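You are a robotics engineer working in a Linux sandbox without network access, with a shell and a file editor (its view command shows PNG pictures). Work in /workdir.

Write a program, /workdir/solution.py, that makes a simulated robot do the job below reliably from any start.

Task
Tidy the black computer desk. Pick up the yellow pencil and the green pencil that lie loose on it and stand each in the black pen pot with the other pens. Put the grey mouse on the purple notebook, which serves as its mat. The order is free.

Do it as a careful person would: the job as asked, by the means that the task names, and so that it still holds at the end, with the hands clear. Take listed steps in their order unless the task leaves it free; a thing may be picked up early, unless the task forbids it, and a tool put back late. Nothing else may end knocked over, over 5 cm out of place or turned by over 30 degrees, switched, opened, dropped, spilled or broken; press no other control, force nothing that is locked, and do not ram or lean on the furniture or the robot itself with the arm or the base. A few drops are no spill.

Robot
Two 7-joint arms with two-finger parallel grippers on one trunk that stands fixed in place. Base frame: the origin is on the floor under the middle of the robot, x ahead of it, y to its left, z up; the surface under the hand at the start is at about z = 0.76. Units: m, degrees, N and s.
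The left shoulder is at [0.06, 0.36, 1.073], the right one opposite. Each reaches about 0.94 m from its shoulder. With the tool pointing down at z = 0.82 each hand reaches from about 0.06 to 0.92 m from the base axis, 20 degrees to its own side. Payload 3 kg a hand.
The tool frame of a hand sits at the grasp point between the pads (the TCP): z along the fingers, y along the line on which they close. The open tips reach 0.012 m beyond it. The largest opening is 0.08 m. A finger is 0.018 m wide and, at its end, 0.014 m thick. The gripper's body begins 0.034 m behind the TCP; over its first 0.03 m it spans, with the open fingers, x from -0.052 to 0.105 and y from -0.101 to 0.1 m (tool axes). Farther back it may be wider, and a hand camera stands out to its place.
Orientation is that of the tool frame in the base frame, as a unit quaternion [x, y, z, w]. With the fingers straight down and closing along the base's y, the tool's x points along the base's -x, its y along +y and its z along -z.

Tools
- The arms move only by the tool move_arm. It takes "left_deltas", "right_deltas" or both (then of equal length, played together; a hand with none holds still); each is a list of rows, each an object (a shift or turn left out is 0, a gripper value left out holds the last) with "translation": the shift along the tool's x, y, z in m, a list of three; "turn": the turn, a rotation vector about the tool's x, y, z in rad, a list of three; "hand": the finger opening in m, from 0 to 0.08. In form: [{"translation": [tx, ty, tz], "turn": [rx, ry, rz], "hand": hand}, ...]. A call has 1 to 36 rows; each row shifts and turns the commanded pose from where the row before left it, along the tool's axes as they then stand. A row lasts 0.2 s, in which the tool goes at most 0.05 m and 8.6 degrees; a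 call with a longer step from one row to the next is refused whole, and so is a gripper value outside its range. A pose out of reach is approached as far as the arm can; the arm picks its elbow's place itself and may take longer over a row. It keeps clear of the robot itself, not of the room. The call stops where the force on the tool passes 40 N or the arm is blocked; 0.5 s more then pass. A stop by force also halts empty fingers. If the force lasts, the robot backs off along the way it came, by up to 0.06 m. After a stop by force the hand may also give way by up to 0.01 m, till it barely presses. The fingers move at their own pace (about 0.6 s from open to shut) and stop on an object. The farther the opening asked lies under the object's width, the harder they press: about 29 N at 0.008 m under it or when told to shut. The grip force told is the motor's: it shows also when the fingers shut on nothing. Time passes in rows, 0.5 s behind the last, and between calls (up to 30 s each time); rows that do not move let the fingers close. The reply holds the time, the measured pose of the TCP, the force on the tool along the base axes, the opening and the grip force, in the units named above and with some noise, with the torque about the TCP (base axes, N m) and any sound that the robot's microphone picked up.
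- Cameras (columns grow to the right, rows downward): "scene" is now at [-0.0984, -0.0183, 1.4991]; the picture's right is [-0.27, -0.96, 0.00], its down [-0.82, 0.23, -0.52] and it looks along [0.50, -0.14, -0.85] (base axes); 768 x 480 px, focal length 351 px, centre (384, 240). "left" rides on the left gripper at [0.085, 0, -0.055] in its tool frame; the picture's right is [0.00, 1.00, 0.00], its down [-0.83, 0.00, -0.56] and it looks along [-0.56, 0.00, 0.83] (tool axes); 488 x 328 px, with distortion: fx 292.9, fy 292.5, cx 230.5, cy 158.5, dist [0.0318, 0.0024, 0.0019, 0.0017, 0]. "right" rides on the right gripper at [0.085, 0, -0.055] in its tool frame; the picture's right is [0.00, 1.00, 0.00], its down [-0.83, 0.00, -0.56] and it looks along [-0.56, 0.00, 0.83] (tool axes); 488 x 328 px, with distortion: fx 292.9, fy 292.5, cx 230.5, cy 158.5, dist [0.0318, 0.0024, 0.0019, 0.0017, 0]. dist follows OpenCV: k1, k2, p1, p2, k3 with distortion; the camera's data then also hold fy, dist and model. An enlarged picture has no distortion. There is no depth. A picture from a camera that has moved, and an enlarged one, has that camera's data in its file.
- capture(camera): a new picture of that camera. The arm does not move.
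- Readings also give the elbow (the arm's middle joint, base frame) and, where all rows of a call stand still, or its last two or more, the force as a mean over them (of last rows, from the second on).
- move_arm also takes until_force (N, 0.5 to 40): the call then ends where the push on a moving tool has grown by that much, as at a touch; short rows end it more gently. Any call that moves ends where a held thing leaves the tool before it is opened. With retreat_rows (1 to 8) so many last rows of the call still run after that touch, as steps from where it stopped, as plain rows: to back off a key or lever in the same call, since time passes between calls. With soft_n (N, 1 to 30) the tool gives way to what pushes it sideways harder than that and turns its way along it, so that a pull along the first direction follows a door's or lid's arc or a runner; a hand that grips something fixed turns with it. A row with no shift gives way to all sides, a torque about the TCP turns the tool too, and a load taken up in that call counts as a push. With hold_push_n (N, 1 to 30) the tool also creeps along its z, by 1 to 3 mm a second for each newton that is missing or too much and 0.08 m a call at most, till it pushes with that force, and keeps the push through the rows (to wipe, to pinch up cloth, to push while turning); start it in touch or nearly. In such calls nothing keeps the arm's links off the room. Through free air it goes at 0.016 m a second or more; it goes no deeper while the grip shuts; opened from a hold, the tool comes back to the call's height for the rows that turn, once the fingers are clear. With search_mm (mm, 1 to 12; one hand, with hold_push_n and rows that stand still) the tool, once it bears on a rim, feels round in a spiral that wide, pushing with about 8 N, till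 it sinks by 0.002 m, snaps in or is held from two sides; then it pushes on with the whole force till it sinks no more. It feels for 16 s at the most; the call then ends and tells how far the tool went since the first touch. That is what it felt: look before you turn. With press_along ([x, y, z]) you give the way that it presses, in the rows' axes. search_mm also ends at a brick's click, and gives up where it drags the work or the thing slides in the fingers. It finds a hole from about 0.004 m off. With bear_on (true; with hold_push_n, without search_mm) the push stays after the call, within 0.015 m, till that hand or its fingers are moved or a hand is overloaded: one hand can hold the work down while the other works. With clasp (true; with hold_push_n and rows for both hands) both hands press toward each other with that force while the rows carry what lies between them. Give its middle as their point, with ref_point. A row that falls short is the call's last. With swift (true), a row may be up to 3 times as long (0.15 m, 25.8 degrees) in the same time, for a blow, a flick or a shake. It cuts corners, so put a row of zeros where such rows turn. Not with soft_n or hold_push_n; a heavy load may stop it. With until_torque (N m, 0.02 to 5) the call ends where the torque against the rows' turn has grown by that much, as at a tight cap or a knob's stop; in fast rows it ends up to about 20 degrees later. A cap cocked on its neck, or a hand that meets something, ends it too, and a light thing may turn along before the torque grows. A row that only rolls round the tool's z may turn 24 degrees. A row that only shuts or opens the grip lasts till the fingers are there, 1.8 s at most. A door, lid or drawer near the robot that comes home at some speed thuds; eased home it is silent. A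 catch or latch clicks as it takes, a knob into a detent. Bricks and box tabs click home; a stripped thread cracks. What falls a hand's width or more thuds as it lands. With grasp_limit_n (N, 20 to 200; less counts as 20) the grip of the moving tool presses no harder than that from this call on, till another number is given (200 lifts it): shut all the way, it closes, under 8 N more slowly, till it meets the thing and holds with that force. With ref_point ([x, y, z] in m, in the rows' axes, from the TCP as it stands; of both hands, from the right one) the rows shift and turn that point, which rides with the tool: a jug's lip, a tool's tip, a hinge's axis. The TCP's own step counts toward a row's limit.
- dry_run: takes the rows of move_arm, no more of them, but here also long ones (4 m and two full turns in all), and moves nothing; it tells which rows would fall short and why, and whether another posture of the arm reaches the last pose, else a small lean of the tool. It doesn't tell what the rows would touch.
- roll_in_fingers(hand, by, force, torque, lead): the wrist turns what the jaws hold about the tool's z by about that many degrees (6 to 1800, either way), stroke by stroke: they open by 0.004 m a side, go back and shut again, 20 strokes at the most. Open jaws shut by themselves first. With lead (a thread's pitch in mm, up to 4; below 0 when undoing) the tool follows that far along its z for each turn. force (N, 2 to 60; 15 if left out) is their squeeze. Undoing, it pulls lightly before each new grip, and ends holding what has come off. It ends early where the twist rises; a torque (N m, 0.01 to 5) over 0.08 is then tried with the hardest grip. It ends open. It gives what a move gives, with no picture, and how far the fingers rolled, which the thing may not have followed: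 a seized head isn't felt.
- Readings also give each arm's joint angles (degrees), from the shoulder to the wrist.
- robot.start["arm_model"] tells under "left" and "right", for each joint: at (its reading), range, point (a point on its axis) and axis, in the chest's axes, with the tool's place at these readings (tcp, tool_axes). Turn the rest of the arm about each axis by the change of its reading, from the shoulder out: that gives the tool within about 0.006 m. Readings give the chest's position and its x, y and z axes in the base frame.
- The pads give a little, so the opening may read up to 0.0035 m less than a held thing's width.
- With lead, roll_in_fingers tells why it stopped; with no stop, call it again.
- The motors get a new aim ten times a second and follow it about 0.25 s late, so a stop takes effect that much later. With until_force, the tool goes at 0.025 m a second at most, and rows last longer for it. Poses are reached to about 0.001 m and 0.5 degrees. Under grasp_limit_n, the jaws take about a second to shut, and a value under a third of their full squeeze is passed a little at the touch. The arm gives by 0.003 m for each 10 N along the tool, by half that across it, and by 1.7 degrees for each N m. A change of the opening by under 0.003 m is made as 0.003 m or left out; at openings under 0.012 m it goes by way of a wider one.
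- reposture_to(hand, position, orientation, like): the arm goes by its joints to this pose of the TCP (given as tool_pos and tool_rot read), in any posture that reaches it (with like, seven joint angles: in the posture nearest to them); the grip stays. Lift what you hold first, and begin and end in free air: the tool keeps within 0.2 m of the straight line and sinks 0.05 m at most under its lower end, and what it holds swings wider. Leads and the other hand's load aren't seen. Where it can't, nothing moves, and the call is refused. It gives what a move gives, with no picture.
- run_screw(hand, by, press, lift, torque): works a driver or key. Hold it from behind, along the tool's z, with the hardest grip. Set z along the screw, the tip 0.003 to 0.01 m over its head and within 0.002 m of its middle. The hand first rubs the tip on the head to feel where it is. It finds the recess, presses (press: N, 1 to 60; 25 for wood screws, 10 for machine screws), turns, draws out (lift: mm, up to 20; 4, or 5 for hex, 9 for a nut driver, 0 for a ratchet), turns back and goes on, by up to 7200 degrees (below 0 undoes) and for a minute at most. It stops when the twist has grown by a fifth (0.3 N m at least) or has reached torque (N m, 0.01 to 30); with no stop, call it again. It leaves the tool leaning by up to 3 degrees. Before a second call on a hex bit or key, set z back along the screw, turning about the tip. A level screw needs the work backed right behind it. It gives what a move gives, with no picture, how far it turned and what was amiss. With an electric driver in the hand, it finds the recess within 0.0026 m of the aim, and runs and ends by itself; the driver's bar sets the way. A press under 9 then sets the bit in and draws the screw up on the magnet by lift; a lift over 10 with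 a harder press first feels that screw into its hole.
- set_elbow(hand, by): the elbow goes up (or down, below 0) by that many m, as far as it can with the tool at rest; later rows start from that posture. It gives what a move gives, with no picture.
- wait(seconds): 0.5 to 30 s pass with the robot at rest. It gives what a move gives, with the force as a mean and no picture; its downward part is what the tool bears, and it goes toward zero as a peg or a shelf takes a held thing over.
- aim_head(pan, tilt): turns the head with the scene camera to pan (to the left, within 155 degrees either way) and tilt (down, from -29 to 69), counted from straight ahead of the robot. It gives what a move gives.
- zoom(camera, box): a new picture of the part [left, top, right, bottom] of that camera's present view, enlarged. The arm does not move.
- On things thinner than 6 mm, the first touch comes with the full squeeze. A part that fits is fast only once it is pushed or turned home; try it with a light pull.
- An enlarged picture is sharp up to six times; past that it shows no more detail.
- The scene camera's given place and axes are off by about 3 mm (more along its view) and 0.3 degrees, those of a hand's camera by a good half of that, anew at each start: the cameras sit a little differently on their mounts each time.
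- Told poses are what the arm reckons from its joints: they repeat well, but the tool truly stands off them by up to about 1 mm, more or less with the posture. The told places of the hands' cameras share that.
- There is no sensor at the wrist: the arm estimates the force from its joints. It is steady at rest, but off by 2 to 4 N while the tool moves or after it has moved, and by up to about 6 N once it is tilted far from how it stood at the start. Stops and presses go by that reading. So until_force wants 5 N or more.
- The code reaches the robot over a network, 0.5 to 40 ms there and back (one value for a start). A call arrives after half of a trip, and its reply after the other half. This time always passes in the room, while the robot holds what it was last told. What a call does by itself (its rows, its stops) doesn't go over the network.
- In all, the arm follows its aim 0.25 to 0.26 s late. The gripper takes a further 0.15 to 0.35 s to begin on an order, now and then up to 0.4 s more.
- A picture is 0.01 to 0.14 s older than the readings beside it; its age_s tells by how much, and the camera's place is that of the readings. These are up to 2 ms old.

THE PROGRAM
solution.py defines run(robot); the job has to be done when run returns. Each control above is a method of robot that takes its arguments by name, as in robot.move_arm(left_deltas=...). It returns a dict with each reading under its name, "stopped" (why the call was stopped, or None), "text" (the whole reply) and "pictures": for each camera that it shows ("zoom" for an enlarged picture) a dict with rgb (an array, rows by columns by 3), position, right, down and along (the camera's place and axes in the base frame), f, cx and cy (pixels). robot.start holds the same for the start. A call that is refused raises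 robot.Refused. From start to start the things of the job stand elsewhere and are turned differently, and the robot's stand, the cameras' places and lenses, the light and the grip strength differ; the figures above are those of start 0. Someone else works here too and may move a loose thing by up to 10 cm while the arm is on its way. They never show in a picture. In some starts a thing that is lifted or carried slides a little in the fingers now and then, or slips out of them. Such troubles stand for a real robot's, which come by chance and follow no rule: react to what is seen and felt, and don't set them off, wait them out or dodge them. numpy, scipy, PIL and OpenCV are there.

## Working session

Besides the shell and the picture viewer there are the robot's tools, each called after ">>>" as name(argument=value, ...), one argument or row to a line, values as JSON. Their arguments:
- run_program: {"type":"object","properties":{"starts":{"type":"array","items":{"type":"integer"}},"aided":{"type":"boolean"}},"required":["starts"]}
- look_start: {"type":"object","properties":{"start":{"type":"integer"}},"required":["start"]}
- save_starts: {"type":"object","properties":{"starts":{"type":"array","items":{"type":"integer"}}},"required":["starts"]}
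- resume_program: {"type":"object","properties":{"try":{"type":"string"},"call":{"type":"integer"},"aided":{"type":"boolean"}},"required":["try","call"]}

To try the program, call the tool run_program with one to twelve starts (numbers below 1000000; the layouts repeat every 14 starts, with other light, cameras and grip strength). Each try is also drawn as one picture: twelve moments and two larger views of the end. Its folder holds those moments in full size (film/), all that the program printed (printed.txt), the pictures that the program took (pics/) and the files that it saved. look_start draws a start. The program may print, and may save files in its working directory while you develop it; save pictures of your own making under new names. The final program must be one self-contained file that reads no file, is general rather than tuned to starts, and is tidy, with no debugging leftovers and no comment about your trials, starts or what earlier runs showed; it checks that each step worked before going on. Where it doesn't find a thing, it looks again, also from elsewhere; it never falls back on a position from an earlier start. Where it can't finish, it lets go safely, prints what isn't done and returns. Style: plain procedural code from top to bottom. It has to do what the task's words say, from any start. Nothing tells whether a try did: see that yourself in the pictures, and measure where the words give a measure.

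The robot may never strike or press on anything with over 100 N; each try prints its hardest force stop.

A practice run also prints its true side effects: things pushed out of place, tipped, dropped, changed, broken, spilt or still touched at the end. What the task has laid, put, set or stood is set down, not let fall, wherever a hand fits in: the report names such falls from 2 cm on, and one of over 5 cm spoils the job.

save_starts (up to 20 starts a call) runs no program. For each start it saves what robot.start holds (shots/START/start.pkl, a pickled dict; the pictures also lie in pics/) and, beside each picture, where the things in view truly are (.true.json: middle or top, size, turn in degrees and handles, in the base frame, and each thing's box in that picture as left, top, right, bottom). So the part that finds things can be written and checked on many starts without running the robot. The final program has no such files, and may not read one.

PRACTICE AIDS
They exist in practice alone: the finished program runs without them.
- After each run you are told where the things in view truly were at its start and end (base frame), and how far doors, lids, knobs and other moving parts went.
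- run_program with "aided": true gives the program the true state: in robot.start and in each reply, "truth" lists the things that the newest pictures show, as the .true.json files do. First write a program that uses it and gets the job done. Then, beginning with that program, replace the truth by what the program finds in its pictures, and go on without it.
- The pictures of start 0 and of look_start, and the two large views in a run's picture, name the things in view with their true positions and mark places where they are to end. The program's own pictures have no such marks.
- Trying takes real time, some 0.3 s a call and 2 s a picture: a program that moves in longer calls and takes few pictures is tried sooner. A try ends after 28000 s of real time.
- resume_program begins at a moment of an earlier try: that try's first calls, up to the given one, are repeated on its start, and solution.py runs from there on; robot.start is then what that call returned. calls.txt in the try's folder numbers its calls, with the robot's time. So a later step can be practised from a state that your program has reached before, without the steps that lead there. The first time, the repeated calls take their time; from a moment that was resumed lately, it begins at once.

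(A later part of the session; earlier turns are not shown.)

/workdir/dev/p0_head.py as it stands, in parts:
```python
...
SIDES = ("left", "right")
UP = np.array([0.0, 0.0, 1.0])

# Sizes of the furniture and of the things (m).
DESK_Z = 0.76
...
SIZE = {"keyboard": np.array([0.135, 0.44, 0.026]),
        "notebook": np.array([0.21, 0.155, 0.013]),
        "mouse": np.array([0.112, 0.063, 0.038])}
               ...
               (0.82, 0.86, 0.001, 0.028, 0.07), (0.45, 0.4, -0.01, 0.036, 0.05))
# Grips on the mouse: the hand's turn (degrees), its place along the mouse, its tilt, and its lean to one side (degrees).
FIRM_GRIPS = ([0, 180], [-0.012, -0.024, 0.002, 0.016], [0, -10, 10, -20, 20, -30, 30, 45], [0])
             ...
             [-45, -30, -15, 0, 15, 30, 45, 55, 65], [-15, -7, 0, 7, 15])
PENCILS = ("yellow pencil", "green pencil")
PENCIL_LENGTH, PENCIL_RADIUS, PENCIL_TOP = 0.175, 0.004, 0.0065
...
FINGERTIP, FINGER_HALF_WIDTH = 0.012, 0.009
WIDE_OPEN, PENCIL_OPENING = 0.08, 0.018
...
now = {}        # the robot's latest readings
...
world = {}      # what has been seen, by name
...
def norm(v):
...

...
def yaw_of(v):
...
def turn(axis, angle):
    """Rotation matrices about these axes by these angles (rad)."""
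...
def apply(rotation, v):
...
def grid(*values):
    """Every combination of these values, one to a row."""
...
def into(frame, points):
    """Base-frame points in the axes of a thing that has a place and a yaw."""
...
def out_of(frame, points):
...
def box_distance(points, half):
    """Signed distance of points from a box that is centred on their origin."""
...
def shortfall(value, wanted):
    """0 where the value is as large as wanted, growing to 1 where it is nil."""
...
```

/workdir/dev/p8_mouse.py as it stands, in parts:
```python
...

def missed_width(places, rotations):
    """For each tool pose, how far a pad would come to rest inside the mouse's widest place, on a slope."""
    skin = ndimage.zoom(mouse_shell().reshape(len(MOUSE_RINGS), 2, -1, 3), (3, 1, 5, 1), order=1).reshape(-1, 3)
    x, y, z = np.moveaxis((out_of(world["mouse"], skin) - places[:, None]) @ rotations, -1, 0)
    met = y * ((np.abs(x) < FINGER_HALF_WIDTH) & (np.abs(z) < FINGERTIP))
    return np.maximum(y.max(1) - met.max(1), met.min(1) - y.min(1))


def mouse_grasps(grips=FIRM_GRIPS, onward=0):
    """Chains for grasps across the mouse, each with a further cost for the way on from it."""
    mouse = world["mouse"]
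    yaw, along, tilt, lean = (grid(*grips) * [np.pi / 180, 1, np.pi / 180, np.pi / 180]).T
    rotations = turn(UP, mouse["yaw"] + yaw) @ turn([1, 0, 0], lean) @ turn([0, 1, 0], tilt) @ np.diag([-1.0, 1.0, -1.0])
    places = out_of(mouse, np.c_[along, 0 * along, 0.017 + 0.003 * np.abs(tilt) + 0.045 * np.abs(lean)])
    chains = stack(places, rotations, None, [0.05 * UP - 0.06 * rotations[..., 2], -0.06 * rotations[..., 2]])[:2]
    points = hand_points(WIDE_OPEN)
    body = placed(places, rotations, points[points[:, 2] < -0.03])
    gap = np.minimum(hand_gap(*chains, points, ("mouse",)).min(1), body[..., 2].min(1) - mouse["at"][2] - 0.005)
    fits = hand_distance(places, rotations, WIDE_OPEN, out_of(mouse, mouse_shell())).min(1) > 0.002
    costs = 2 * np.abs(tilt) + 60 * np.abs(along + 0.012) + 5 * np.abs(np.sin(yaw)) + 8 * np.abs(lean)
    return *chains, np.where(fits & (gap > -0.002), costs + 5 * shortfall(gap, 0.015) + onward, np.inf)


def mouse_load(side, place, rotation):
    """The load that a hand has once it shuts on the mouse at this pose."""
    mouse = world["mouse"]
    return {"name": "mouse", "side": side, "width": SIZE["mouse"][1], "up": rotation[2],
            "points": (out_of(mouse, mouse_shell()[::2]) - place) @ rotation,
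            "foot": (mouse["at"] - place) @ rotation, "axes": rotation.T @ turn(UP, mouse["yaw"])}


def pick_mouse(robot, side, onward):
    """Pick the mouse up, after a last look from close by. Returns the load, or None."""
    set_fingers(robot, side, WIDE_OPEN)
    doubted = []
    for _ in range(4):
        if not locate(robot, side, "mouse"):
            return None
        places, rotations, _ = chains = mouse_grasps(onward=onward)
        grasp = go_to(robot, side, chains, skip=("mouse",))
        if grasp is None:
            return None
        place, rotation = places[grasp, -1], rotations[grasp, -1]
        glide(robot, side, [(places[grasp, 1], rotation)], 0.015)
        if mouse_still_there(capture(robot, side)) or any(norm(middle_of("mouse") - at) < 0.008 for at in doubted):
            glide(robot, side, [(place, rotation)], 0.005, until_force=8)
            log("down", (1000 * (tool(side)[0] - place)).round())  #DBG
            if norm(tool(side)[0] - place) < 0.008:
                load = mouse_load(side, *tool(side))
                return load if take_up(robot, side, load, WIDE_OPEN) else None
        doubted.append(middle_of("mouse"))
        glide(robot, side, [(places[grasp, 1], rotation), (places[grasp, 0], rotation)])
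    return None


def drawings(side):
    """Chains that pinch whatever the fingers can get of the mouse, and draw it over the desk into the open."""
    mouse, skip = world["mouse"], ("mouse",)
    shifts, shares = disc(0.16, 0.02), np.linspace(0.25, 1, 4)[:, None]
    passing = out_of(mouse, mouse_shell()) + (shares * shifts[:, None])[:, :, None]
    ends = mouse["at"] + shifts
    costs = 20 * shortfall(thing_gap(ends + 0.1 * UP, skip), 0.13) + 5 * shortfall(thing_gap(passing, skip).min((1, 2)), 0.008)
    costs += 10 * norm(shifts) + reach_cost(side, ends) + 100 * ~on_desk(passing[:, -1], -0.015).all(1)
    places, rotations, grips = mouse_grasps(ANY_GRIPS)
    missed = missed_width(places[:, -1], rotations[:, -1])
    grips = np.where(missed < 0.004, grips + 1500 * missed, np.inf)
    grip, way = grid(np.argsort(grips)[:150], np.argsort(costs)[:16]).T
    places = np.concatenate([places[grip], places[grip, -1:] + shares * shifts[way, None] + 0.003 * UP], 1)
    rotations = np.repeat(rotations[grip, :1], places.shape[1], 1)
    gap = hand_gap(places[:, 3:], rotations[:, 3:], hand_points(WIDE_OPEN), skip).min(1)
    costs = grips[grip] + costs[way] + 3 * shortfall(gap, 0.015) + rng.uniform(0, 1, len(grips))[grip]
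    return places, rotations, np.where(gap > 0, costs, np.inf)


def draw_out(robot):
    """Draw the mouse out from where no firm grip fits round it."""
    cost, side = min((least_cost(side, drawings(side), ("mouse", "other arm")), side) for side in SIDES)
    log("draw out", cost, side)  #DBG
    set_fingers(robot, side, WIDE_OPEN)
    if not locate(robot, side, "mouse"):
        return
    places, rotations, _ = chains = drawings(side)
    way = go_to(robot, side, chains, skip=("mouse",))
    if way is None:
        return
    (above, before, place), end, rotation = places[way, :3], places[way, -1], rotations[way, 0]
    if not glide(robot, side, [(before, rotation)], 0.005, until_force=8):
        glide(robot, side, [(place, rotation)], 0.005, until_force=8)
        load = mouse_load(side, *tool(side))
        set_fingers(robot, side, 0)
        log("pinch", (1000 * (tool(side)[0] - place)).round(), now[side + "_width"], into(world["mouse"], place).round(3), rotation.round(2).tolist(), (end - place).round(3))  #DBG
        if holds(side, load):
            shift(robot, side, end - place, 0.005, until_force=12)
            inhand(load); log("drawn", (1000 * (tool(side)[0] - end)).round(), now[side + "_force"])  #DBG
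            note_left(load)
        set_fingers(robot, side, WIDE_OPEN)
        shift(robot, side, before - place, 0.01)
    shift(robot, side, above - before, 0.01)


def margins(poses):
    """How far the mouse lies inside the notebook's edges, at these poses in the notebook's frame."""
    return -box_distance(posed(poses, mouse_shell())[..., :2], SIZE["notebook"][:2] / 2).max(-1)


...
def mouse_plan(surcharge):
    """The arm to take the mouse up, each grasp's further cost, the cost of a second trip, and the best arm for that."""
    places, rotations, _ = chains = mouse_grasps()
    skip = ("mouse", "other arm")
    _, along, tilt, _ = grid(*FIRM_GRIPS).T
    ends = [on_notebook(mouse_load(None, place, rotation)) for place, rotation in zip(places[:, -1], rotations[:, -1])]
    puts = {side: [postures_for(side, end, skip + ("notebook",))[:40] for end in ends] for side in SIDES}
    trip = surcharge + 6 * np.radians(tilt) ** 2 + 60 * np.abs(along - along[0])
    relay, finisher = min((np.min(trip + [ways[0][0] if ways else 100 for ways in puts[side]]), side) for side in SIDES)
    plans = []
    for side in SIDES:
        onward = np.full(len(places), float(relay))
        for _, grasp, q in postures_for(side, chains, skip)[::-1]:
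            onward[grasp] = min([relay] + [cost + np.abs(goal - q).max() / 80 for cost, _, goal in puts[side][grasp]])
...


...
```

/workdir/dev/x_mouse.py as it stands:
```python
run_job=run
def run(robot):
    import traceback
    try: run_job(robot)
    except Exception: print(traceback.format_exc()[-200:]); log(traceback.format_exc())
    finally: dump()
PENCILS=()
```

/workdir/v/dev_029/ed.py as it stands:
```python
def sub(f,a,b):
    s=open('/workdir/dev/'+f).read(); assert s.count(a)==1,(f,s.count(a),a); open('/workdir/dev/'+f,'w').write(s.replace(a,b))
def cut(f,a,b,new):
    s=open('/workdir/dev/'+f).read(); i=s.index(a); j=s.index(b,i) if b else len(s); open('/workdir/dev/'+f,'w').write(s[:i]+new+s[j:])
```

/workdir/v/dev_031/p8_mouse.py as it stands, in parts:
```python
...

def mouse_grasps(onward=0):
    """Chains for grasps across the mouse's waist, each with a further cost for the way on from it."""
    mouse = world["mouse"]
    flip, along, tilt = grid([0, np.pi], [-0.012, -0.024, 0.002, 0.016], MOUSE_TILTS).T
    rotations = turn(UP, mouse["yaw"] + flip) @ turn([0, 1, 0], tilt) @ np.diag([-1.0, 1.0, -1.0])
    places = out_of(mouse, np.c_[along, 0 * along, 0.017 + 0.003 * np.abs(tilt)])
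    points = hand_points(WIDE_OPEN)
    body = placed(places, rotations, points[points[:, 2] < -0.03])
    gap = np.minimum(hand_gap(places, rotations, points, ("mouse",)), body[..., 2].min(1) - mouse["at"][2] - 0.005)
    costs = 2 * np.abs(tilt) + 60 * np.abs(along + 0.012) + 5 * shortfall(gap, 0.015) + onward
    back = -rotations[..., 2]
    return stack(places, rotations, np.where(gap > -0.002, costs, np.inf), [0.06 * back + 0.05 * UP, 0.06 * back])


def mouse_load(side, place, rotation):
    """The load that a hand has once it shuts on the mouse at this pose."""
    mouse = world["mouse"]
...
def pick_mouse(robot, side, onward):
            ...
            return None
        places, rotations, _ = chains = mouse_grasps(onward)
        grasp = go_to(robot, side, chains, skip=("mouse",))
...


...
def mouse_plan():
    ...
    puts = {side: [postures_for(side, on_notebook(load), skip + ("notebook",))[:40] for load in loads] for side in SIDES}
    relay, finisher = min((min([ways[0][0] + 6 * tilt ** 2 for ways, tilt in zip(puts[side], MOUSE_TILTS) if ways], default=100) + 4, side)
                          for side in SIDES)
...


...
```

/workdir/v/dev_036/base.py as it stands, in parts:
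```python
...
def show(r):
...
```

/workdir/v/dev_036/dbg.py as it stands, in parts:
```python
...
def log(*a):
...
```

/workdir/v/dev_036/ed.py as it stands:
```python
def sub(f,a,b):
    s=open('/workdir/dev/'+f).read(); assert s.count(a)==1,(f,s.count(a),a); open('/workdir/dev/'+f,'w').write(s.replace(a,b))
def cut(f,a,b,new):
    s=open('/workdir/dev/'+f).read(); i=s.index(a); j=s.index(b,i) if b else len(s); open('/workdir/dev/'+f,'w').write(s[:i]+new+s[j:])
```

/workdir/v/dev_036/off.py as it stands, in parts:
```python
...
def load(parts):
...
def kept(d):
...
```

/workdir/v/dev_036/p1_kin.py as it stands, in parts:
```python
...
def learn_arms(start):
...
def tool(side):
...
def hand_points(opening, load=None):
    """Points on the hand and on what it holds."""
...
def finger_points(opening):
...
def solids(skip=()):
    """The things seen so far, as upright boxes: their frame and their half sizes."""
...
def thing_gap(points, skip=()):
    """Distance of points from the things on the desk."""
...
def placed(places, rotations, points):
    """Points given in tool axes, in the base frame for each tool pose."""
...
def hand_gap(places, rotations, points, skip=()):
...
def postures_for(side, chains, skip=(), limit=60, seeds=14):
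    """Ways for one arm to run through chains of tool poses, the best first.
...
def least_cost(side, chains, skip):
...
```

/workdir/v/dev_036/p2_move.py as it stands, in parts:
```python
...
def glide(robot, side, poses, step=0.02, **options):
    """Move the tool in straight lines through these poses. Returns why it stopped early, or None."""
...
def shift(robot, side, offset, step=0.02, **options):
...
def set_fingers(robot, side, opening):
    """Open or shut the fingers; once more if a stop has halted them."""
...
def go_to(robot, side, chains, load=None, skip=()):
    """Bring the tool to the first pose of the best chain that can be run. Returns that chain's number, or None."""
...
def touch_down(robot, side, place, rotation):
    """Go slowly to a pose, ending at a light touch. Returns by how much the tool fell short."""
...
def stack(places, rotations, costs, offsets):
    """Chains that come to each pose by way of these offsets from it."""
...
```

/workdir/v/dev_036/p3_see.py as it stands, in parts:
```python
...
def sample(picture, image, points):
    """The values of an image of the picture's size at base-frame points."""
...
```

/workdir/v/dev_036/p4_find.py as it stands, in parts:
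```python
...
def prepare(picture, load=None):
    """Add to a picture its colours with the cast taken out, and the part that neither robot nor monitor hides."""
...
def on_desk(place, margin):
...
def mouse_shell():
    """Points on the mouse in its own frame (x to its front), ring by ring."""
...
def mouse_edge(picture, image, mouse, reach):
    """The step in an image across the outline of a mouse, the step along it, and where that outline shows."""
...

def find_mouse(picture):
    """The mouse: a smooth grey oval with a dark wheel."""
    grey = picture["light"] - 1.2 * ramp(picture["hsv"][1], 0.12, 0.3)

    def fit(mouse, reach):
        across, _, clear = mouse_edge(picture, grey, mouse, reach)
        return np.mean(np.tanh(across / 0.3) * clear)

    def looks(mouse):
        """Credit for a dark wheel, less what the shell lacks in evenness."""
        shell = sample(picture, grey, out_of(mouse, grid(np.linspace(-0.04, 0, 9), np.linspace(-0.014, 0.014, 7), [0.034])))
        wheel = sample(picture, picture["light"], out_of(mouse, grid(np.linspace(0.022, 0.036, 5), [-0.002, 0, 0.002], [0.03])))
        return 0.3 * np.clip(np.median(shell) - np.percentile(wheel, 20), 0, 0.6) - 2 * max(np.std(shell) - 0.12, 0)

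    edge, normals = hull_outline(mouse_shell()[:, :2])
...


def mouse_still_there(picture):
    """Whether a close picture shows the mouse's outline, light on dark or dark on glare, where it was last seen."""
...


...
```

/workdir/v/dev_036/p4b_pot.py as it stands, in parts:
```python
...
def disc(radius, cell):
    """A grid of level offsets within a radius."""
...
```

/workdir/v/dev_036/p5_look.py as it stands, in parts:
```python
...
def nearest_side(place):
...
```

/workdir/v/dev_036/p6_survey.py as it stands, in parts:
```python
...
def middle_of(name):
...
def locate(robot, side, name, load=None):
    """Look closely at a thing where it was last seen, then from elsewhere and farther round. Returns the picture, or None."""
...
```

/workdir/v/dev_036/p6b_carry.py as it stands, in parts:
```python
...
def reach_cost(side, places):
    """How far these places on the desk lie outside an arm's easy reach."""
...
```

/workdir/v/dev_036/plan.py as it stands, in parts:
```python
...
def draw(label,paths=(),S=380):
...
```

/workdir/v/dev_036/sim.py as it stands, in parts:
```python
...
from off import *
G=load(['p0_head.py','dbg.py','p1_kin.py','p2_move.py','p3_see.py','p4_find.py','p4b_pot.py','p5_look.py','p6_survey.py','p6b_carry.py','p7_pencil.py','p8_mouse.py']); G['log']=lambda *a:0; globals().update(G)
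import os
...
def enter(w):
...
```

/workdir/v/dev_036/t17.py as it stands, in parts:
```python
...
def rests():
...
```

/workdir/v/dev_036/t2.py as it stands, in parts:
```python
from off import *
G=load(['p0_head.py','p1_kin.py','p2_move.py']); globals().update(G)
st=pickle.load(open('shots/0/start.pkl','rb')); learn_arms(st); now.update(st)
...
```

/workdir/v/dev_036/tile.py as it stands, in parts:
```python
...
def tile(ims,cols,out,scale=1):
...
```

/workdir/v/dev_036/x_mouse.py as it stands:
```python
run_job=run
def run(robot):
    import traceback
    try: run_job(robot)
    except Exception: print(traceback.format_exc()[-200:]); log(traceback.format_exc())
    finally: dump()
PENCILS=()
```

```bash
cd /workdir/dev; python3 - <<'E'
from ed import *
s=open('p8_mouse.py').read()
a=s.index('def missed_width'); b=s.index('def mouse_load')
s=s[:a]+'''def mouse_grasps(onward=0):
    """Chains for grasps across the mouse's waist, each with a further cost for the way on from it."""
    mouse = world["mouse"]
    flip, along, tilt = grid(*MOUSE_GRIPS).T
    rotations = turn(UP, mouse["yaw"] + flip) @ turn([0, 1, 0], tilt) @ FINGERS_DOWN
    places = out_of(mouse, np.c_[along, 0 * along, 0.017 + 0.003 * np.abs(tilt)])
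    back = -0.06 * rotations[..., 2]
    chains = stack(places, rotations, None, [back + 0.05 * UP, back])[:2]
    points = hand_points(WIDE_OPEN)
    body = placed(places, rotations, points[points[:, 2] < -0.03])
    gap = np.minimum(hand_gap(*chains, points, ("mouse",)).min(1), body[..., 2].min(1) - mouse["at"][2] - 0.005)
    costs = 2 * np.abs(tilt) + 60 * np.abs(along + 0.012) + 5 * shortfall(gap, 0.015) + onward
    return *chains, np.where(gap > -0.002, costs, np.inf)


'''+s[b:]
a=s.index('def drawings'); b=s.index('def margins')
s=s[:a]+'''def draggings(side):
    """Chains that put the shut fingertips on the mouse's flat top and drag it over the desk into the open."""
    mouse, skip = world["mouse"], ("mouse",)
    shifts, shares = disc(0.14, 0.02), np.linspace(0.25, 1, 4)[:, None]
    passing = out_of(mouse, mouse_shell()) + (shares * shifts[:, None])[:, :, None]
    ends = mouse["at"] + shifts
    ways = 20 * shortfall(thing_gap(ends + 0.1 * UP, skip), 0.13) + 10 * norm(shifts) + reach_cost(side, ends)
    ways += 5 * shortfall(thing_gap(passing, skip).min((1, 2)), 0.008) + 100 * ~on_desk(passing[:, -1], -0.015).all(1)
    yaw, tilt, along = grid(np.arange(24) * np.pi / 12, np.radians([0, 20, 35, 45, 55, 65]), [-0.012, -0.022, -0.002]).T
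    rotations = turn(UP, world["desk"]["yaw"] + yaw) @ turn([0, 1, 0], -tilt) @ FINGERS_DOWN
    tops = out_of(mouse, np.c_[along, 0 * along, np.full(len(along), SIZE["mouse"][2])])
    places = tops - apply(rotations, np.c_[FINGER_HALF_WIDTH * np.sign(tilt), 0 * tilt, FINGERTIP + 0 * tilt])
    back = -0.06 * rotations[..., 2]
    places, _, _ = stack(places, rotations, None, [back + 0.04 * UP, 0.008 * UP])
    points = np.vstack([finger_points(0), hand_points(0)])
    gap = hand_gap(places, rotations[:, None], points, skip).min(1)
    presses = np.where(gap > 0, tilt + 200 * np.abs(along + 0.012) + 5 * shortfall(gap, 0.015), np.inf)
    press, way = grid(np.argsort(presses)[:120], np.argsort(ways)[:8]).T
    places = np.concatenate([places[press], places[press, -1:] + shares * shifts[way, None]], 1)
    rotations = np.repeat(rotations[press, None], places.shape[1], 1)
    gap = hand_gap(places[:, 3:], rotations[:, 3:], points, skip).min(1)
    return places, rotations, np.where(gap > 0, presses[press] + ways[way] + 3 * shortfall(gap, 0.015), np.inf)


def drag_out(robot):
    """Drag the mouse out from where the hand does not fit round it."""
    cost, side = min((least_cost(side, draggings(side), ("mouse", "other arm")), side) for side in nearest_side(middle_of("mouse")))
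    log("drag out", cost, side)  #DBG
    if not locate(robot, side, "mouse"):
        return
    set_fingers(robot, side, 0)
    places, rotations, _ = chains = draggings(side)
    way = go_to(robot, side, chains, skip=("mouse",))
    if way is not None:
        (before, above, top), end, rotation = places[way, :3], places[way, -1], rotations[way, 0]
        log("press", into(world["mouse"], top).round(3), rotation.round(2).tolist(), (end - top).round(3))  #DBG
        if not glide(robot, side, [(above, rotation)], 0.005, until_force=8):
            if touch_down(robot, side, top - 0.006 * UP, rotation) > 0.001:
                shift(robot, side, end - top, 0.005, hold_push_n=9, press_along=(-UP @ rotation).tolist())
                world["mouse"]["at"] += (tool(side)[0] - top) * [1, 1, 0]
                log("dragged", (1000 * (tool(side)[0] - end)).round(), now[side + "_force"])  #DBG
            shift(robot, side, above - top, 0.005)
        shift(robot, side, before - above, 0.01)
    set_fingers(robot, side, WIDE_OPEN)


'''+s[b:]
s=s.replace('mouse_grasps(onward=onward)','mouse_grasps(onward)').replace('draw_out(robot)','drag_out(robot)')
s=s.replace('''    _, along, tilt, _ = grid(*FIRM_GRIPS).T''','''    _, along, tilt = grid(*MOUSE_GRIPS).T''').replace('6 * np.radians(tilt) ** 2','6 * tilt ** 2')
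open('p8_mouse.py','w').write(s)
s=open('p0_head.py').read()
a=s.index("# Grips on the mouse"); b=s.index('PENCILS = ')
s=s[:a]+'''# Grips on the mouse: the hand's turn, its place along the mouse and its tilt.
MOUSE_GRIPS = ([0, np.pi], [-0.012, -0.024, 0.002, 0.016], np.radians([0, -10, 10, -20, 20, -30, 30, 45]))
'''+s[b:]
s=s.replace('''UP = np.array([0.0, 0.0, 1.0])
''','''UP = np.array([0.0, 0.0, 1.0])
FINGERS_DOWN = np.diag([-1.0, 1.0, -1.0])
''')
open('p0_head.py','w').write(s)
sub('p2_move.py','np.diag([-1.0, 1.0, -1.0])','FINGERS_DOWN')
E
cd ..; grep -n "np.diag(\[-1" dev/p*.py; cat > dev/t66.py <<'E'
from t52 import *
BAD=pickle.load(open('v/badmouse.pkl','rb')); W=dict(WORLDS)
K=kept('runs/036_start104'); out=[]; ims=[]
for s,m in BAD+[(None,K[6]),(None,K[7])]:
    if s is None:
        learn_arms(pickle.load(open('shots/6/start.pkl','rb'))); world.clear(); world.update(m['world']); now.update(m['now']); rests()
        t=[t for t in m['truth'] if 'mouse' in t['name']][0]; world['mouse']=m={'at':np.r_[t['centre'][:2],DESK_Z],'yaw':np.radians(t['yaw']+90)}
    else:
        enter(W[s]); rests(); [world.pop(n) for n in PENCILS]; world['mouse']=m
    t=time.time(); best=[]
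    for sd in SIDES:
        ch=draggings(sd); ws=postures_for(sd,ch,('mouse','other arm'))
        if ws: best.append((ws[0][0],ch[0][ws[0][1]],ch[1][ws[0][1],0]))
    t=time.time()-t
    if not best: out.append('-'); im=draw(0,S=420)
    else:
        c,P,R=min(best,key=lambda b:b[0]); im=draw(0,[P[:3],P[2:],placed(P[2],R,np.array([[0,.1,-0.04],[0,-.1,-0.04]]))],S=420); world['mouse']=dict(m,at=m['at']+(P[-1]-P[2])*[1,1,0]); out.append('%.0f/%.0f>%.0f'%(c,np.degrees(np.arccos(-R[2,2])),min(least_cost(sd,mouse_grasps(),('mouse','other arm')) for sd in SIDES)))
    ims.append(im[50:250,230:400].copy())
print(t,sum(o!='-' for o in out),' '.join(out)); tile(ims,12,'v/show.png',0.8)
E
python3 dev/t66.py
```

```text
dev/p0_head.py:9:FINGERS_DOWN = np.diag([-1.0, 1.0, -1.0])
1.9921295642852783 24 - 2/20>1 5/0>2 3/0>1 2/35>0 1/20>0 2/35>0 9/65>0 2/45>0 3/45>1 3/45>0 2/20>0 - 7/65>0 4/55>1 1/20>0 - 3/55>0 - 3/55>1 3/55>0 - - 8/65>0 - 8/65>0 - - 7/65>0 - 9/65>0 8/65>0 - - 7/55>1 - - - - - - - - - 6/65>0 -
```

View /workdir/v/show.png

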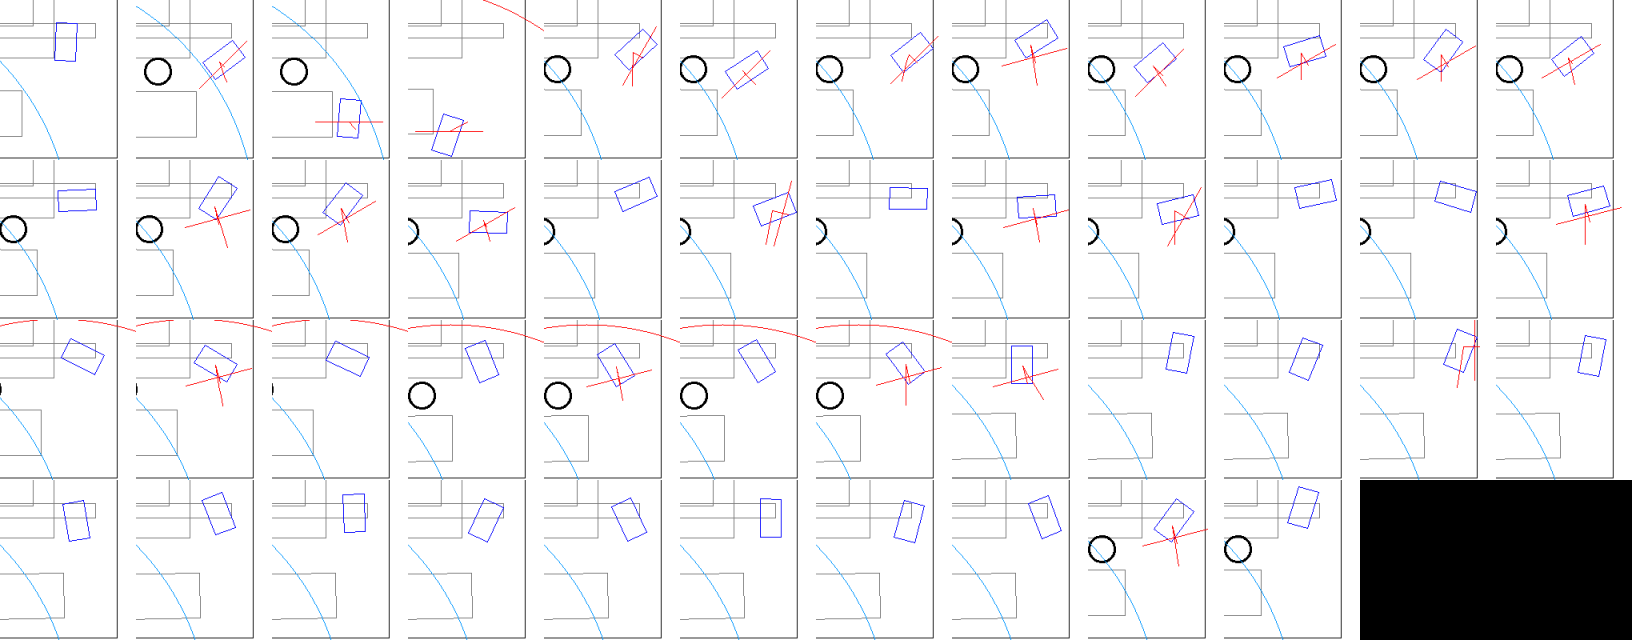

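```bash
cd /workdir/dev; python3 - <<'E'
from ed import *
sub('p8_mouse.py','np.radians([0, 20, 35, 45, 55, 65]), [-0.012, -0.022, -0.002]).T','np.radians([-40, -25, 0, 30, 55, 65, 74, 82]), [-0.012, -0.024, -0.002]).T')
sub('p8_mouse.py','turn([0, 1, 0], -tilt) @ FINGERS_DOWN','turn([0, 1, 0], tilt) @ FINGERS_DOWN')
sub('p8_mouse.py','np.c_[FINGER_HALF_WIDTH * np.sign(tilt), 0 * tilt','np.c_[-FINGER_HALF_WIDTH * np.sign(tilt), 0 * tilt')
sub('p8_mouse.py','np.where(gap > 0, tilt + 200','np.where(gap > 0, np.abs(tilt) + 200')
E
cd ..; python3 dev/t66.py
```

```text
2.2077696323394775 30 9/82>0 2/30>1 3/25>1 3/0>1 2/55>0 2/30>0 2/25>0 7/82>0 2/40>0 3/40>1 2/25>0 2/25>0 9/82>0 7/82>0 3/65>1 2/25>0 - 2/55>0 - 3/74>1 2/55>0 - - 6/82>0 - 7/82>0 - 10/82>0 6/74>0 10/82>0 8/82>0 8/74>0 - - 7/82>1 - 15/82>0 - - - - - 9/82>0 - 5/82>0 -
```

```bash
cd /workdir; cat dev/t23.py dev/off.py; ls runs | wc -l; du -sh runs; df -h /workdir | tail -1
```

```text
# mouse finder / close check over kept pictures with truth
from off import *
G=load(['p0_head.py','dbg.py','p1_kin.py','p2_move.py','p3_see.py','p4_find.py','p4b_pot.py','p5_look.py','p6_survey.py']); G['log']=lambda *a:0; globals().update(G)
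R=np.random.default_rng(1); POS=[];NEG=[];ERR=[]
for d in sorted(glob.glob('runs/02[1-9]_*')):
    try: K=kept(d)
    except Exception: continue
    s=int(d.split('start')[1]); learn_arms(pickle.load(open(f'shots/{s%14}/start.pkl','rb')))
    L=open(d+'/log.txt').read().split('\n'); used=[int(a.split()[2]) for a,b in zip(L,L[1:]) if ' pic ' in a and ('seen mouse' in b or 'mouse there' in b)]
    for i in used[:14]:
        k=K[i]; T=[t for t in k['truth'] or [] if t['name']=='computer mouse' and t['tilt']<5]
        if not T: continue
        t=T[0]; now.update(k['now']); world.clear(); world.update(k['world']); p=prepare(dict(k['pic']))
        m={'at':np.r_[t['centre'][:2],t['foot_top_z'][0]],'yaw':np.radians(t['yaw']+90)}; dist=norm(p['position']-m['at'])
        if dist<0.2:
            world['mouse']={'at':m['at']+np.r_[R.normal(0,0.002,2),0],'yaw':m['yaw']+R.normal(0,0.03)}; mouse_still_there(p); POS.append((round(DBGV['m'],2),d[5:],i))
            for _ in range(4):
                r=R.uniform(0.02,0.08); world['mouse']={'at':m['at']+r*heading(R.uniform(0,7)),'yaw':m['yaw']}; mouse_still_there(p); NEG.append((round(DBGV['m'],2),round(r,3),d[5:],i))
        elif 'far' in sys.argv and in_view(p,out_of(m,mouse_shell())).all():
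            f=find_mouse(p)
            if not f: print('miss',d,i,round(dist,2)); continue
            e=into(m,f['at'])[:2]*1000; y=(np.degrees(f['yaw']-m['yaw'])+180)%360-180; ERR.append((*e,y,f['score']))
            if norm(e)>5 or abs(y)>4: print('off',d,i,round(dist,2),e.round(),round(y))
print(len(POS),[(float(a),b,c) for a,b,c in sorted(POS)[:8]],np.median([p[0] for p in POS])); print([(float(a),b,c,d) for a,b,c,d in sorted(NEG)[-8:]],np.median([p[0] for p in NEG]))
if ERR: print(len(ERR),np.median(ERR,0).round(2),np.std(ERR,0).round(2),np.min(ERR,0)[3])
import sys,pickle,json,time,numpy as np
def load(parts):
    G={'log':print}
    exec(compile(''.join(open('dev/'+p).read() for p in parts),'sol','exec'),G); return G
def truth(s):
    seen={}
    for k in [x for x in range(s%14,400,14)]:
      for c in ['scene','left','right']:
        try: T=json.load(open(f'shots/{k}/pics/000_{c}.true.json'))['things']
        except Exception: continue
        for t in T: seen[(t['name'],tuple(np.round(t['centre'],2)))]=t
    return list(seen.values())
import cv2,glob
def kept(d):
    K=pickle.load(open(d+'/kept.pkl','rb'))
    for k in K: k['pic']['rgb']=cv2.imdecode(k['pic']['rgb'],1)
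    return K
def bgr(k): return np.ascontiguousarray(k['pic']['rgb'][...,::-1])
from tile import tile
130
3.5G	runs
/dev/vda        252G  6.5G   75G   8% /
```

```bash
cd /workdir/dev; python3 - <<'E'
from ed import *
s=open('p4_find.py').read()
a=s.index('def find_mouse'); b=s.index('def mouse_still_there'); open('old_find_mouse.py','w').write(s[a:b].replace('def find_mouse','def find_mouse_old'))
sub('p4_find.py','''    """The mouse: a smooth grey oval with a dark wheel."""
''','''    """The mouse: a smooth grey oval with a dark wheel. Where it reaches under the screen, half of it will do."""
''')
sub('p4_find.py','''        return np.mean(np.tanh(across / 0.3) * clear)

    def looks''','''        screen, half = solids()[0]
        tucked = box_distance(into(screen, mouse["at"])[:2], half[:2]) < 0.05
        return np.mean(np.tanh(across / 0.3) * clear) / (max(clear.mean(), 0.45) ** 0.8 if tucked else 1)

    def looks''')
sub('p4_find.py','''        shell = sample(picture, grey, out_of(mouse, grid(np.linspace(-0.04, 0, 9), np.linspace(-0.014, 0.014, 7), [0.034])))
        wheel = sample(picture, picture["light"], out_of(mouse, grid(np.linspace(0.022, 0.036, 5), [-0.002, 0, 0.002], [0.03])))
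        return 0.3 * np.clip(np.median(shell) - np.percentile(wheel, 20), 0, 0.6) - 2 * max(np.std(shell) - 0.12, 0)
''','''        shell = out_of(mouse, grid(np.linspace(-0.04, 0, 9), np.linspace(-0.014, 0.014, 7), [0.034]))
        wheel = out_of(mouse, grid(np.linspace(0.022, 0.036, 5), [-0.002, 0, 0.002], [0.03]))
        shell, wheel = (sample(picture, image, points)[sample(picture, picture["clear"], points) > 0.5]
                        for image, points in ((grey, shell), (picture["light"], wheel)))
        if len(shell) < 20:
            return -1
        darker = np.median(shell) - np.percentile(wheel, 20) if len(wheel) > 5 else 0.2
        return 0.3 * np.clip(darker, 0, 0.6) - 2 * max(np.std(shell) - 0.12, 0)
''')
E
cd ..; cat > dev/t67.py <<'E'
# old / new mouse finder on real pictures, and with the screen moved over the mouse
from off import *
G=load(['p0_head.py','dbg.py','p1_kin.py','p2_move.py','p3_see.py','p4_find.py','old_find_mouse.py','p4b_pot.py','p5_look.py','p6_survey.py']); G['log']=lambda *a:0; globals().update(G)
R=np.random.default_rng(1); mode=sys.argv[1]; RES=[]
def err(f,m): return None if not f else (round(1000*norm((f['at']-m['at'])[:2])),round((np.degrees(f['yaw']-m['yaw'])+180)%360-180),round(f['score'],2))
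for d in sorted(glob.glob(sys.argv[2])):
    try: K=kept(d)
    except Exception: continue
    s=int(d.split('start')[1]); st=pickle.load(open(f'shots/{s%14}/start.pkl','rb')); learn_arms(st)
    L=open(d+'/log.txt').read().split('\n'); used=[int(a.split()[2]) for a,b in zip(L,L[1:]) if ' pic ' in a and ('seen mouse' in b)]
    if mode=='neg': used=[i for i in range(2,len(K),6) if 'desk' in K[i]['world']]
    gains={c:np.clip(220/np.percentile([k for k in K if k['camera']==c][0]['pic']['rgb'].max(2)+1.0,98),1,4) for c in {k['camera'] for k in K}}
    for i in used[:14]:
        k=K[i]; T=[t for t in k['truth'] or [] if t['name']=='computer mouse' and t['tilt']<5]
        now.update(k['now']); world.clear(); world.update(k['world']); pic=dict(k['pic'],rgb=np.minimum(gains[k['camera']]*k['pic']['rgb'],255))
        m={'at':np.r_[T[0]['centre'][:2],T[0]['foot_top_z'][0]],'yaw':np.radians(T[0]['yaw']+90)} if T else {'at':np.zeros(3),'yaw':0}
        if mode=='hide':
            if not T or m['at'][2]>0.765 or norm(pic['position']-m['at'])>0.45 or not find_mouse_old(prepare(dict(pic))): continue
            y=yaw_of(m['at']-pic['position'])+R.uniform(-1,1); hump=out_of(m,np.array([-0.02,0,0]))
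            world['desk']={'at':hump-turn(UP,y)@np.array([0.077-R.uniform(0,0.03),-0.25,0]),'yaw':y}
            desk=world.pop('desk'); c0=prepare(dict(pic))['clear']; world['desk']=desk; c1=prepare(dict(pic))['clear']
            pic['rgb']=np.where(ndimage.binary_erosion(c1<c0,iterations=4,border_value=1)[...,None],np.float32([110,100,215]),pic['rgb'])
        p=prepare(pic); a,b=err(find_mouse_old(p),m),err(find_mouse(p),m); vis=round(float(mouse_edge(p,p['light'],m,0.002)[2].mean()),2) if T else 0
        RES.append((a,b))
        if mode=='hide' or (a is None)!=(b is None) or a and abs(a[0]-b[0])+abs(a[1]-b[1])>3 or b and b[0]>15: print(d[5:],i,k['camera'],vis,a,b,flush=True)
print(len(RES),sum(a is not None for a,b in RES),sum(b is not None for a,b in RES))
E
(timeout 550 python3 dev/t67.py hide 'runs/03[34]_*' > v/a.txt 2>&1 &  timeout 550 python3 dev/t67.py real 'runs/03[3-6]_*' > v/b.txt 2>&1; wait); cat v/a.txt; echo; cat v/b.txt
```

```text
033_start84 40 right 0.76 (0, 0, np.float64(0.9)) (1, -1, np.float64(1.09))
033_start84 43 left 0.94 (4, -1, np.float64(1.1)) (4, 0, np.float64(1.13))
033_start85 32 right 0.77 None (1, 0, np.float64(1.09))
033_start86 44 left 0.58 None (2, 0, np.float64(1.05))
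033_start87 41 left 0.0 None None
033_start88 34 right 0.76 None (2, 0, np.float64(1.07))
033_start88 37 left 0.6 (0, 1, np.float64(0.77)) (0, 0, np.float64(0.96))
033_start90 40 right 0.7 (5, -1, np.float64(0.92)) (5, 0, np.float64(1.11))
033_start90 43 left 0.47 None (1, -1, np.float64(0.91))
033_start91 36 right 0.43 None (0, -1, np.float64(0.87))
033_start92 37 right 0.44 None (2, -5, np.float64(0.86))
033_start93 32 right 0.6 None (2, -2, np.float64(0.9))
033_start94 36 right 0.82 (0, 0, np.float64(0.95)) (0, 0, np.float64(1.08))
033_start94 39 left 0.42 None (4, 8, np.float64(0.86))
033_start95 36 right 0.92 (2, 0, np.float64(1.12)) (2, 0, np.float64(1.14))
033_start96 30 right 0.62 None (1, -1, np.float64(1.06))
034_start100 34 left 0.84 (1, -2, np.float64(0.98)) (1, -1, np.float64(1.09))
034_start101 32 left 0.61 None (1, 2, np.float64(0.96))
034_start102 38 right 0.53 None (2, -1, np.float64(0.91))
034_start102 41 left 0.22 None None
034_start103 9 right 0.61 None (3, -2, np.float64(0.96))
034_start103 38 right 0.42 None (2, 1, np.float64(0.84))
034_start104 37 right 0.77 (3, 0, np.float64(0.81)) (3, 0, np.float64(1.09))
034_start104 39 right 0.65 None (3, -1, np.float64(0.94))
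034_start104 41 right 1.0 (2, -1, np.float64(1.09)) (2, -1, np.float64(1.09))
034_start104 42 left 0.64 None (1, 0, np.float64(0.95))
034_start104 43 left 0.68 None None
034_start104 44 left 0.48 None (12, -33, np.float64(0.79))
034_start104 45 left 0.67 None (1, 0, np.float64(0.96))
034_start104 46 left 0.56 None (2, 0, np.float64(0.93))
034_start104 47 left 0.45 None (10, -28, np.float64(0.81))
034_start104 48 left 0.62 None (2, 0, np.float64(0.95))
034_start104 49 left 0.52 None (2, 0, np.float64(0.91))
034_start105 36 right 0.81 (1, 0, np.float64(0.98)) (1, -1, np.float64(1.11))
034_start106 63 right 0.59 None None
034_start107 34 right 0.57 None (3, -1, np.float64(0.85))
034_start108 37 right 0.75 None (2, -1, np.float64(1.05))
034_start108 40 left 0.09 None None
034_start109 32 right 0.91 (2, 0, np.float64(1.09)) (1, 0, np.float64(1.15))
034_start98 44 right 0.9 (3, 2, np.float64(1.1)) (2, 0, np.float64(1.14))
034_start98 47 left 0.51 None (3, 0, np.float64(0.92))
034_start98 49 left 0.62 None (3, -1, np.float64(1.07))
034_start99 30 right 0.59 None (1, 0, np.float64(1.0))
034_start99 32 right 0.44 None None
034_start99 35 right 0.73 None (1, -1, np.float64(1.07))
45 12 39

034_start104 40 right 0.61 None (2, 0, np.float64(0.92))
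034_start108 43 left 0 (638, -106, np.float64(1.14)) (638, -106, np.float64(1.14))
034_start108 47 left 0 (821, -19, np.float64(1.15)) (821, -19, np.float64(1.15))
036_start104 9 right 0 None (809, -29, np.float64(0.87))
036_start104 10 right 0 None (802, 13, np.float64(0.87))
036_start104 16 right 0 None (810, -30, np.float64(0.87))
036_start104 17 right 0 None (803, 10, np.float64(0.86))
92 77 82
```

```bash
cd /workdir; (timeout 560 python3 dev/t67.py neg 'runs/033_*' > v/a.txt 2>&1 &  timeout 560 python3 dev/t67.py neg 'runs/034_*' > v/b.txt 2>&1; wait); cat v/a.txt; echo; cat v/b.txt
```

```text
84 23 23

034_start108 44 left 0 (638, -106, np.float64(1.03)) (638, -106, np.float64(1.03))
93 28 28
```

```bash
cd /workdir; python3 dev/mkres.py 104 x_mouse.py; sed -n '/^def draggings/,/^def margins/p' dev/p8_mouse.py
```

```text
2004 ../solution.py
def draggings(side):
    """Chains that put the shut fingertips on the mouse's flat top and drag it over the desk into the open."""
    mouse, skip = world["mouse"], ("mouse",)
    shifts, shares = disc(0.14, 0.02), np.linspace(0.25, 1, 4)[:, None]
    passing = out_of(mouse, mouse_shell()) + (shares * shifts[:, None])[:, :, None]
    ends = mouse["at"] + shifts
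    ways = 20 * shortfall(thing_gap(ends + 0.1 * UP, skip), 0.13) + 10 * norm(shifts) + reach_cost(side, ends)
    ways += 5 * shortfall(thing_gap(passing, skip).min((1, 2)), 0.008) + 100 * ~on_desk(passing[:, -1], -0.015).all(1)
    yaw, tilt, along = grid(np.arange(24) * np.pi / 12, np.radians([-40, -25, 0, 30, 55, 65, 74, 82]), [-0.012, -0.024, -0.002]).T
    rotations = turn(UP, world["desk"]["yaw"] + yaw) @ turn([0, 1, 0], tilt) @ FINGERS_DOWN
    tops = out_of(mouse, np.c_[along, 0 * along, np.full(len(along), SIZE["mouse"][2])])
    places = tops - apply(rotations, np.c_[-FINGER_HALF_WIDTH * np.sign(tilt), 0 * tilt, FINGERTIP + 0 * tilt])
    back = -0.06 * rotations[..., 2]
    places, _, _ = stack(places, rotations, None, [back + 0.04 * UP, 0.008 * UP])
    points = np.vstack([finger_points(0), hand_points(0)])
    gap = hand_gap(places, rotations[:, None], points, skip).min(1)
    presses = np.where(gap > 0, np.abs(tilt) + 200 * np.abs(along + 0.012) + 5 * shortfall(gap, 0.015), np.inf)
    press, way = grid(np.argsort(presses)[:120], np.argsort(ways)[:8]).T
    places = np.concatenate([places[press], places[press, -1:] + shares * shifts[way, None]], 1)
    rotations = np.repeat(rotations[press, None], places.shape[1], 1)
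    gap = hand_gap(places[:, 3:], rotations[:, 3:], points, skip).min(1)
    return places, rotations, np.where(gap > 0, presses[press] + ways[way] + 3 * shortfall(gap, 0.015), np.inf)


def drag_out(robot):
    """Drag the mouse out from where the hand does not fit round it."""
    cost, side = min((least_cost(side, draggings(side), ("mouse", "other arm")), side) for side in nearest_side(middle_of("mouse")))
    log("drag out", cost, side)  #DBG
    if not locate(robot, side, "mouse"):
        return
    set_fingers(robot, side, 0)
    places, rotations, _ = chains = draggings(side)
    way = go_to(robot, side, chains, skip=("mouse",))
    if way is not None:
        (before, above, top), end, rotation = places[way, :3], places[way, -1], rotations[way, 0]
        log("press", into(world["mouse"], top).round(3), rotation.round(2).tolist(), (end - top).round(3))  #DBG
        if not glide(robot, side, [(above, rotation)], 0.005, until_force=8):
            if touch_down(robot, side, top - 0.006 * UP, rotation) > 0.001:
                shift(robot, side, end - top, 0.005, hold_push_n=9, press_along=(-UP @ rotation).tolist())
                world["mouse"]["at"] += (tool(side)[0] - top) * [1, 1, 0]
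                log("dragged", (1000 * (tool(side)[0] - end)).round(), now[side + "_force"])  #DBG
            shift(robot, side, above - top, 0.005)
        shift(robot, side, before - above, 0.01)
    set_fingers(robot, side, WIDE_OPEN)


def margins(poses):
```

>>> resume_program(
  try="034_start104",
  call=225,
  aided=true,
)

```text
start 104: the program ran to its end; ended at 747 s after 253 calls; force stops 0; side effects: none; picture: runs/038_start104/film.png
truly, at the start (base frame, m): pencil middle [0.325, -0.132, 0.764], turned -90.0 degrees; pen pot middle [0.559, -0.228, 0.809], turned 76.0 degrees; pencil middle [0.509, 0.214, 0.764], turned -137.0 degrees; computer mouse middle [0.561, -0.432, 0.779], turned -150.0 degrees; notebook middle [0.756, 0.2, 0.766], turned -46.0 degrees; pen middle [0.586, -0.219, 0.835], turned -164.0 degrees; pen middle [0.532, -0.235, 0.835], turned 12.0 degrees; pen middle [0.567, -0.201, 0.835], turned -102.0 degrees; marker pen middle [0.553, -0.244, 0.831], turned -177.0 degrees
truly, at the end (base frame, m): pencil middle [0.55, -0.215, 0.835], turned -55.0 degrees; pen pot middle [0.559, -0.228, 0.809], turned 76.0 degrees; pencil middle [0.534, -0.225, 0.85], turned 54.0 degrees; computer mouse middle [0.727, 0.168, 0.792], turned -108.0 degrees; notebook middle [0.756, 0.2, 0.766], turned -46.0 degrees
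All done.
```

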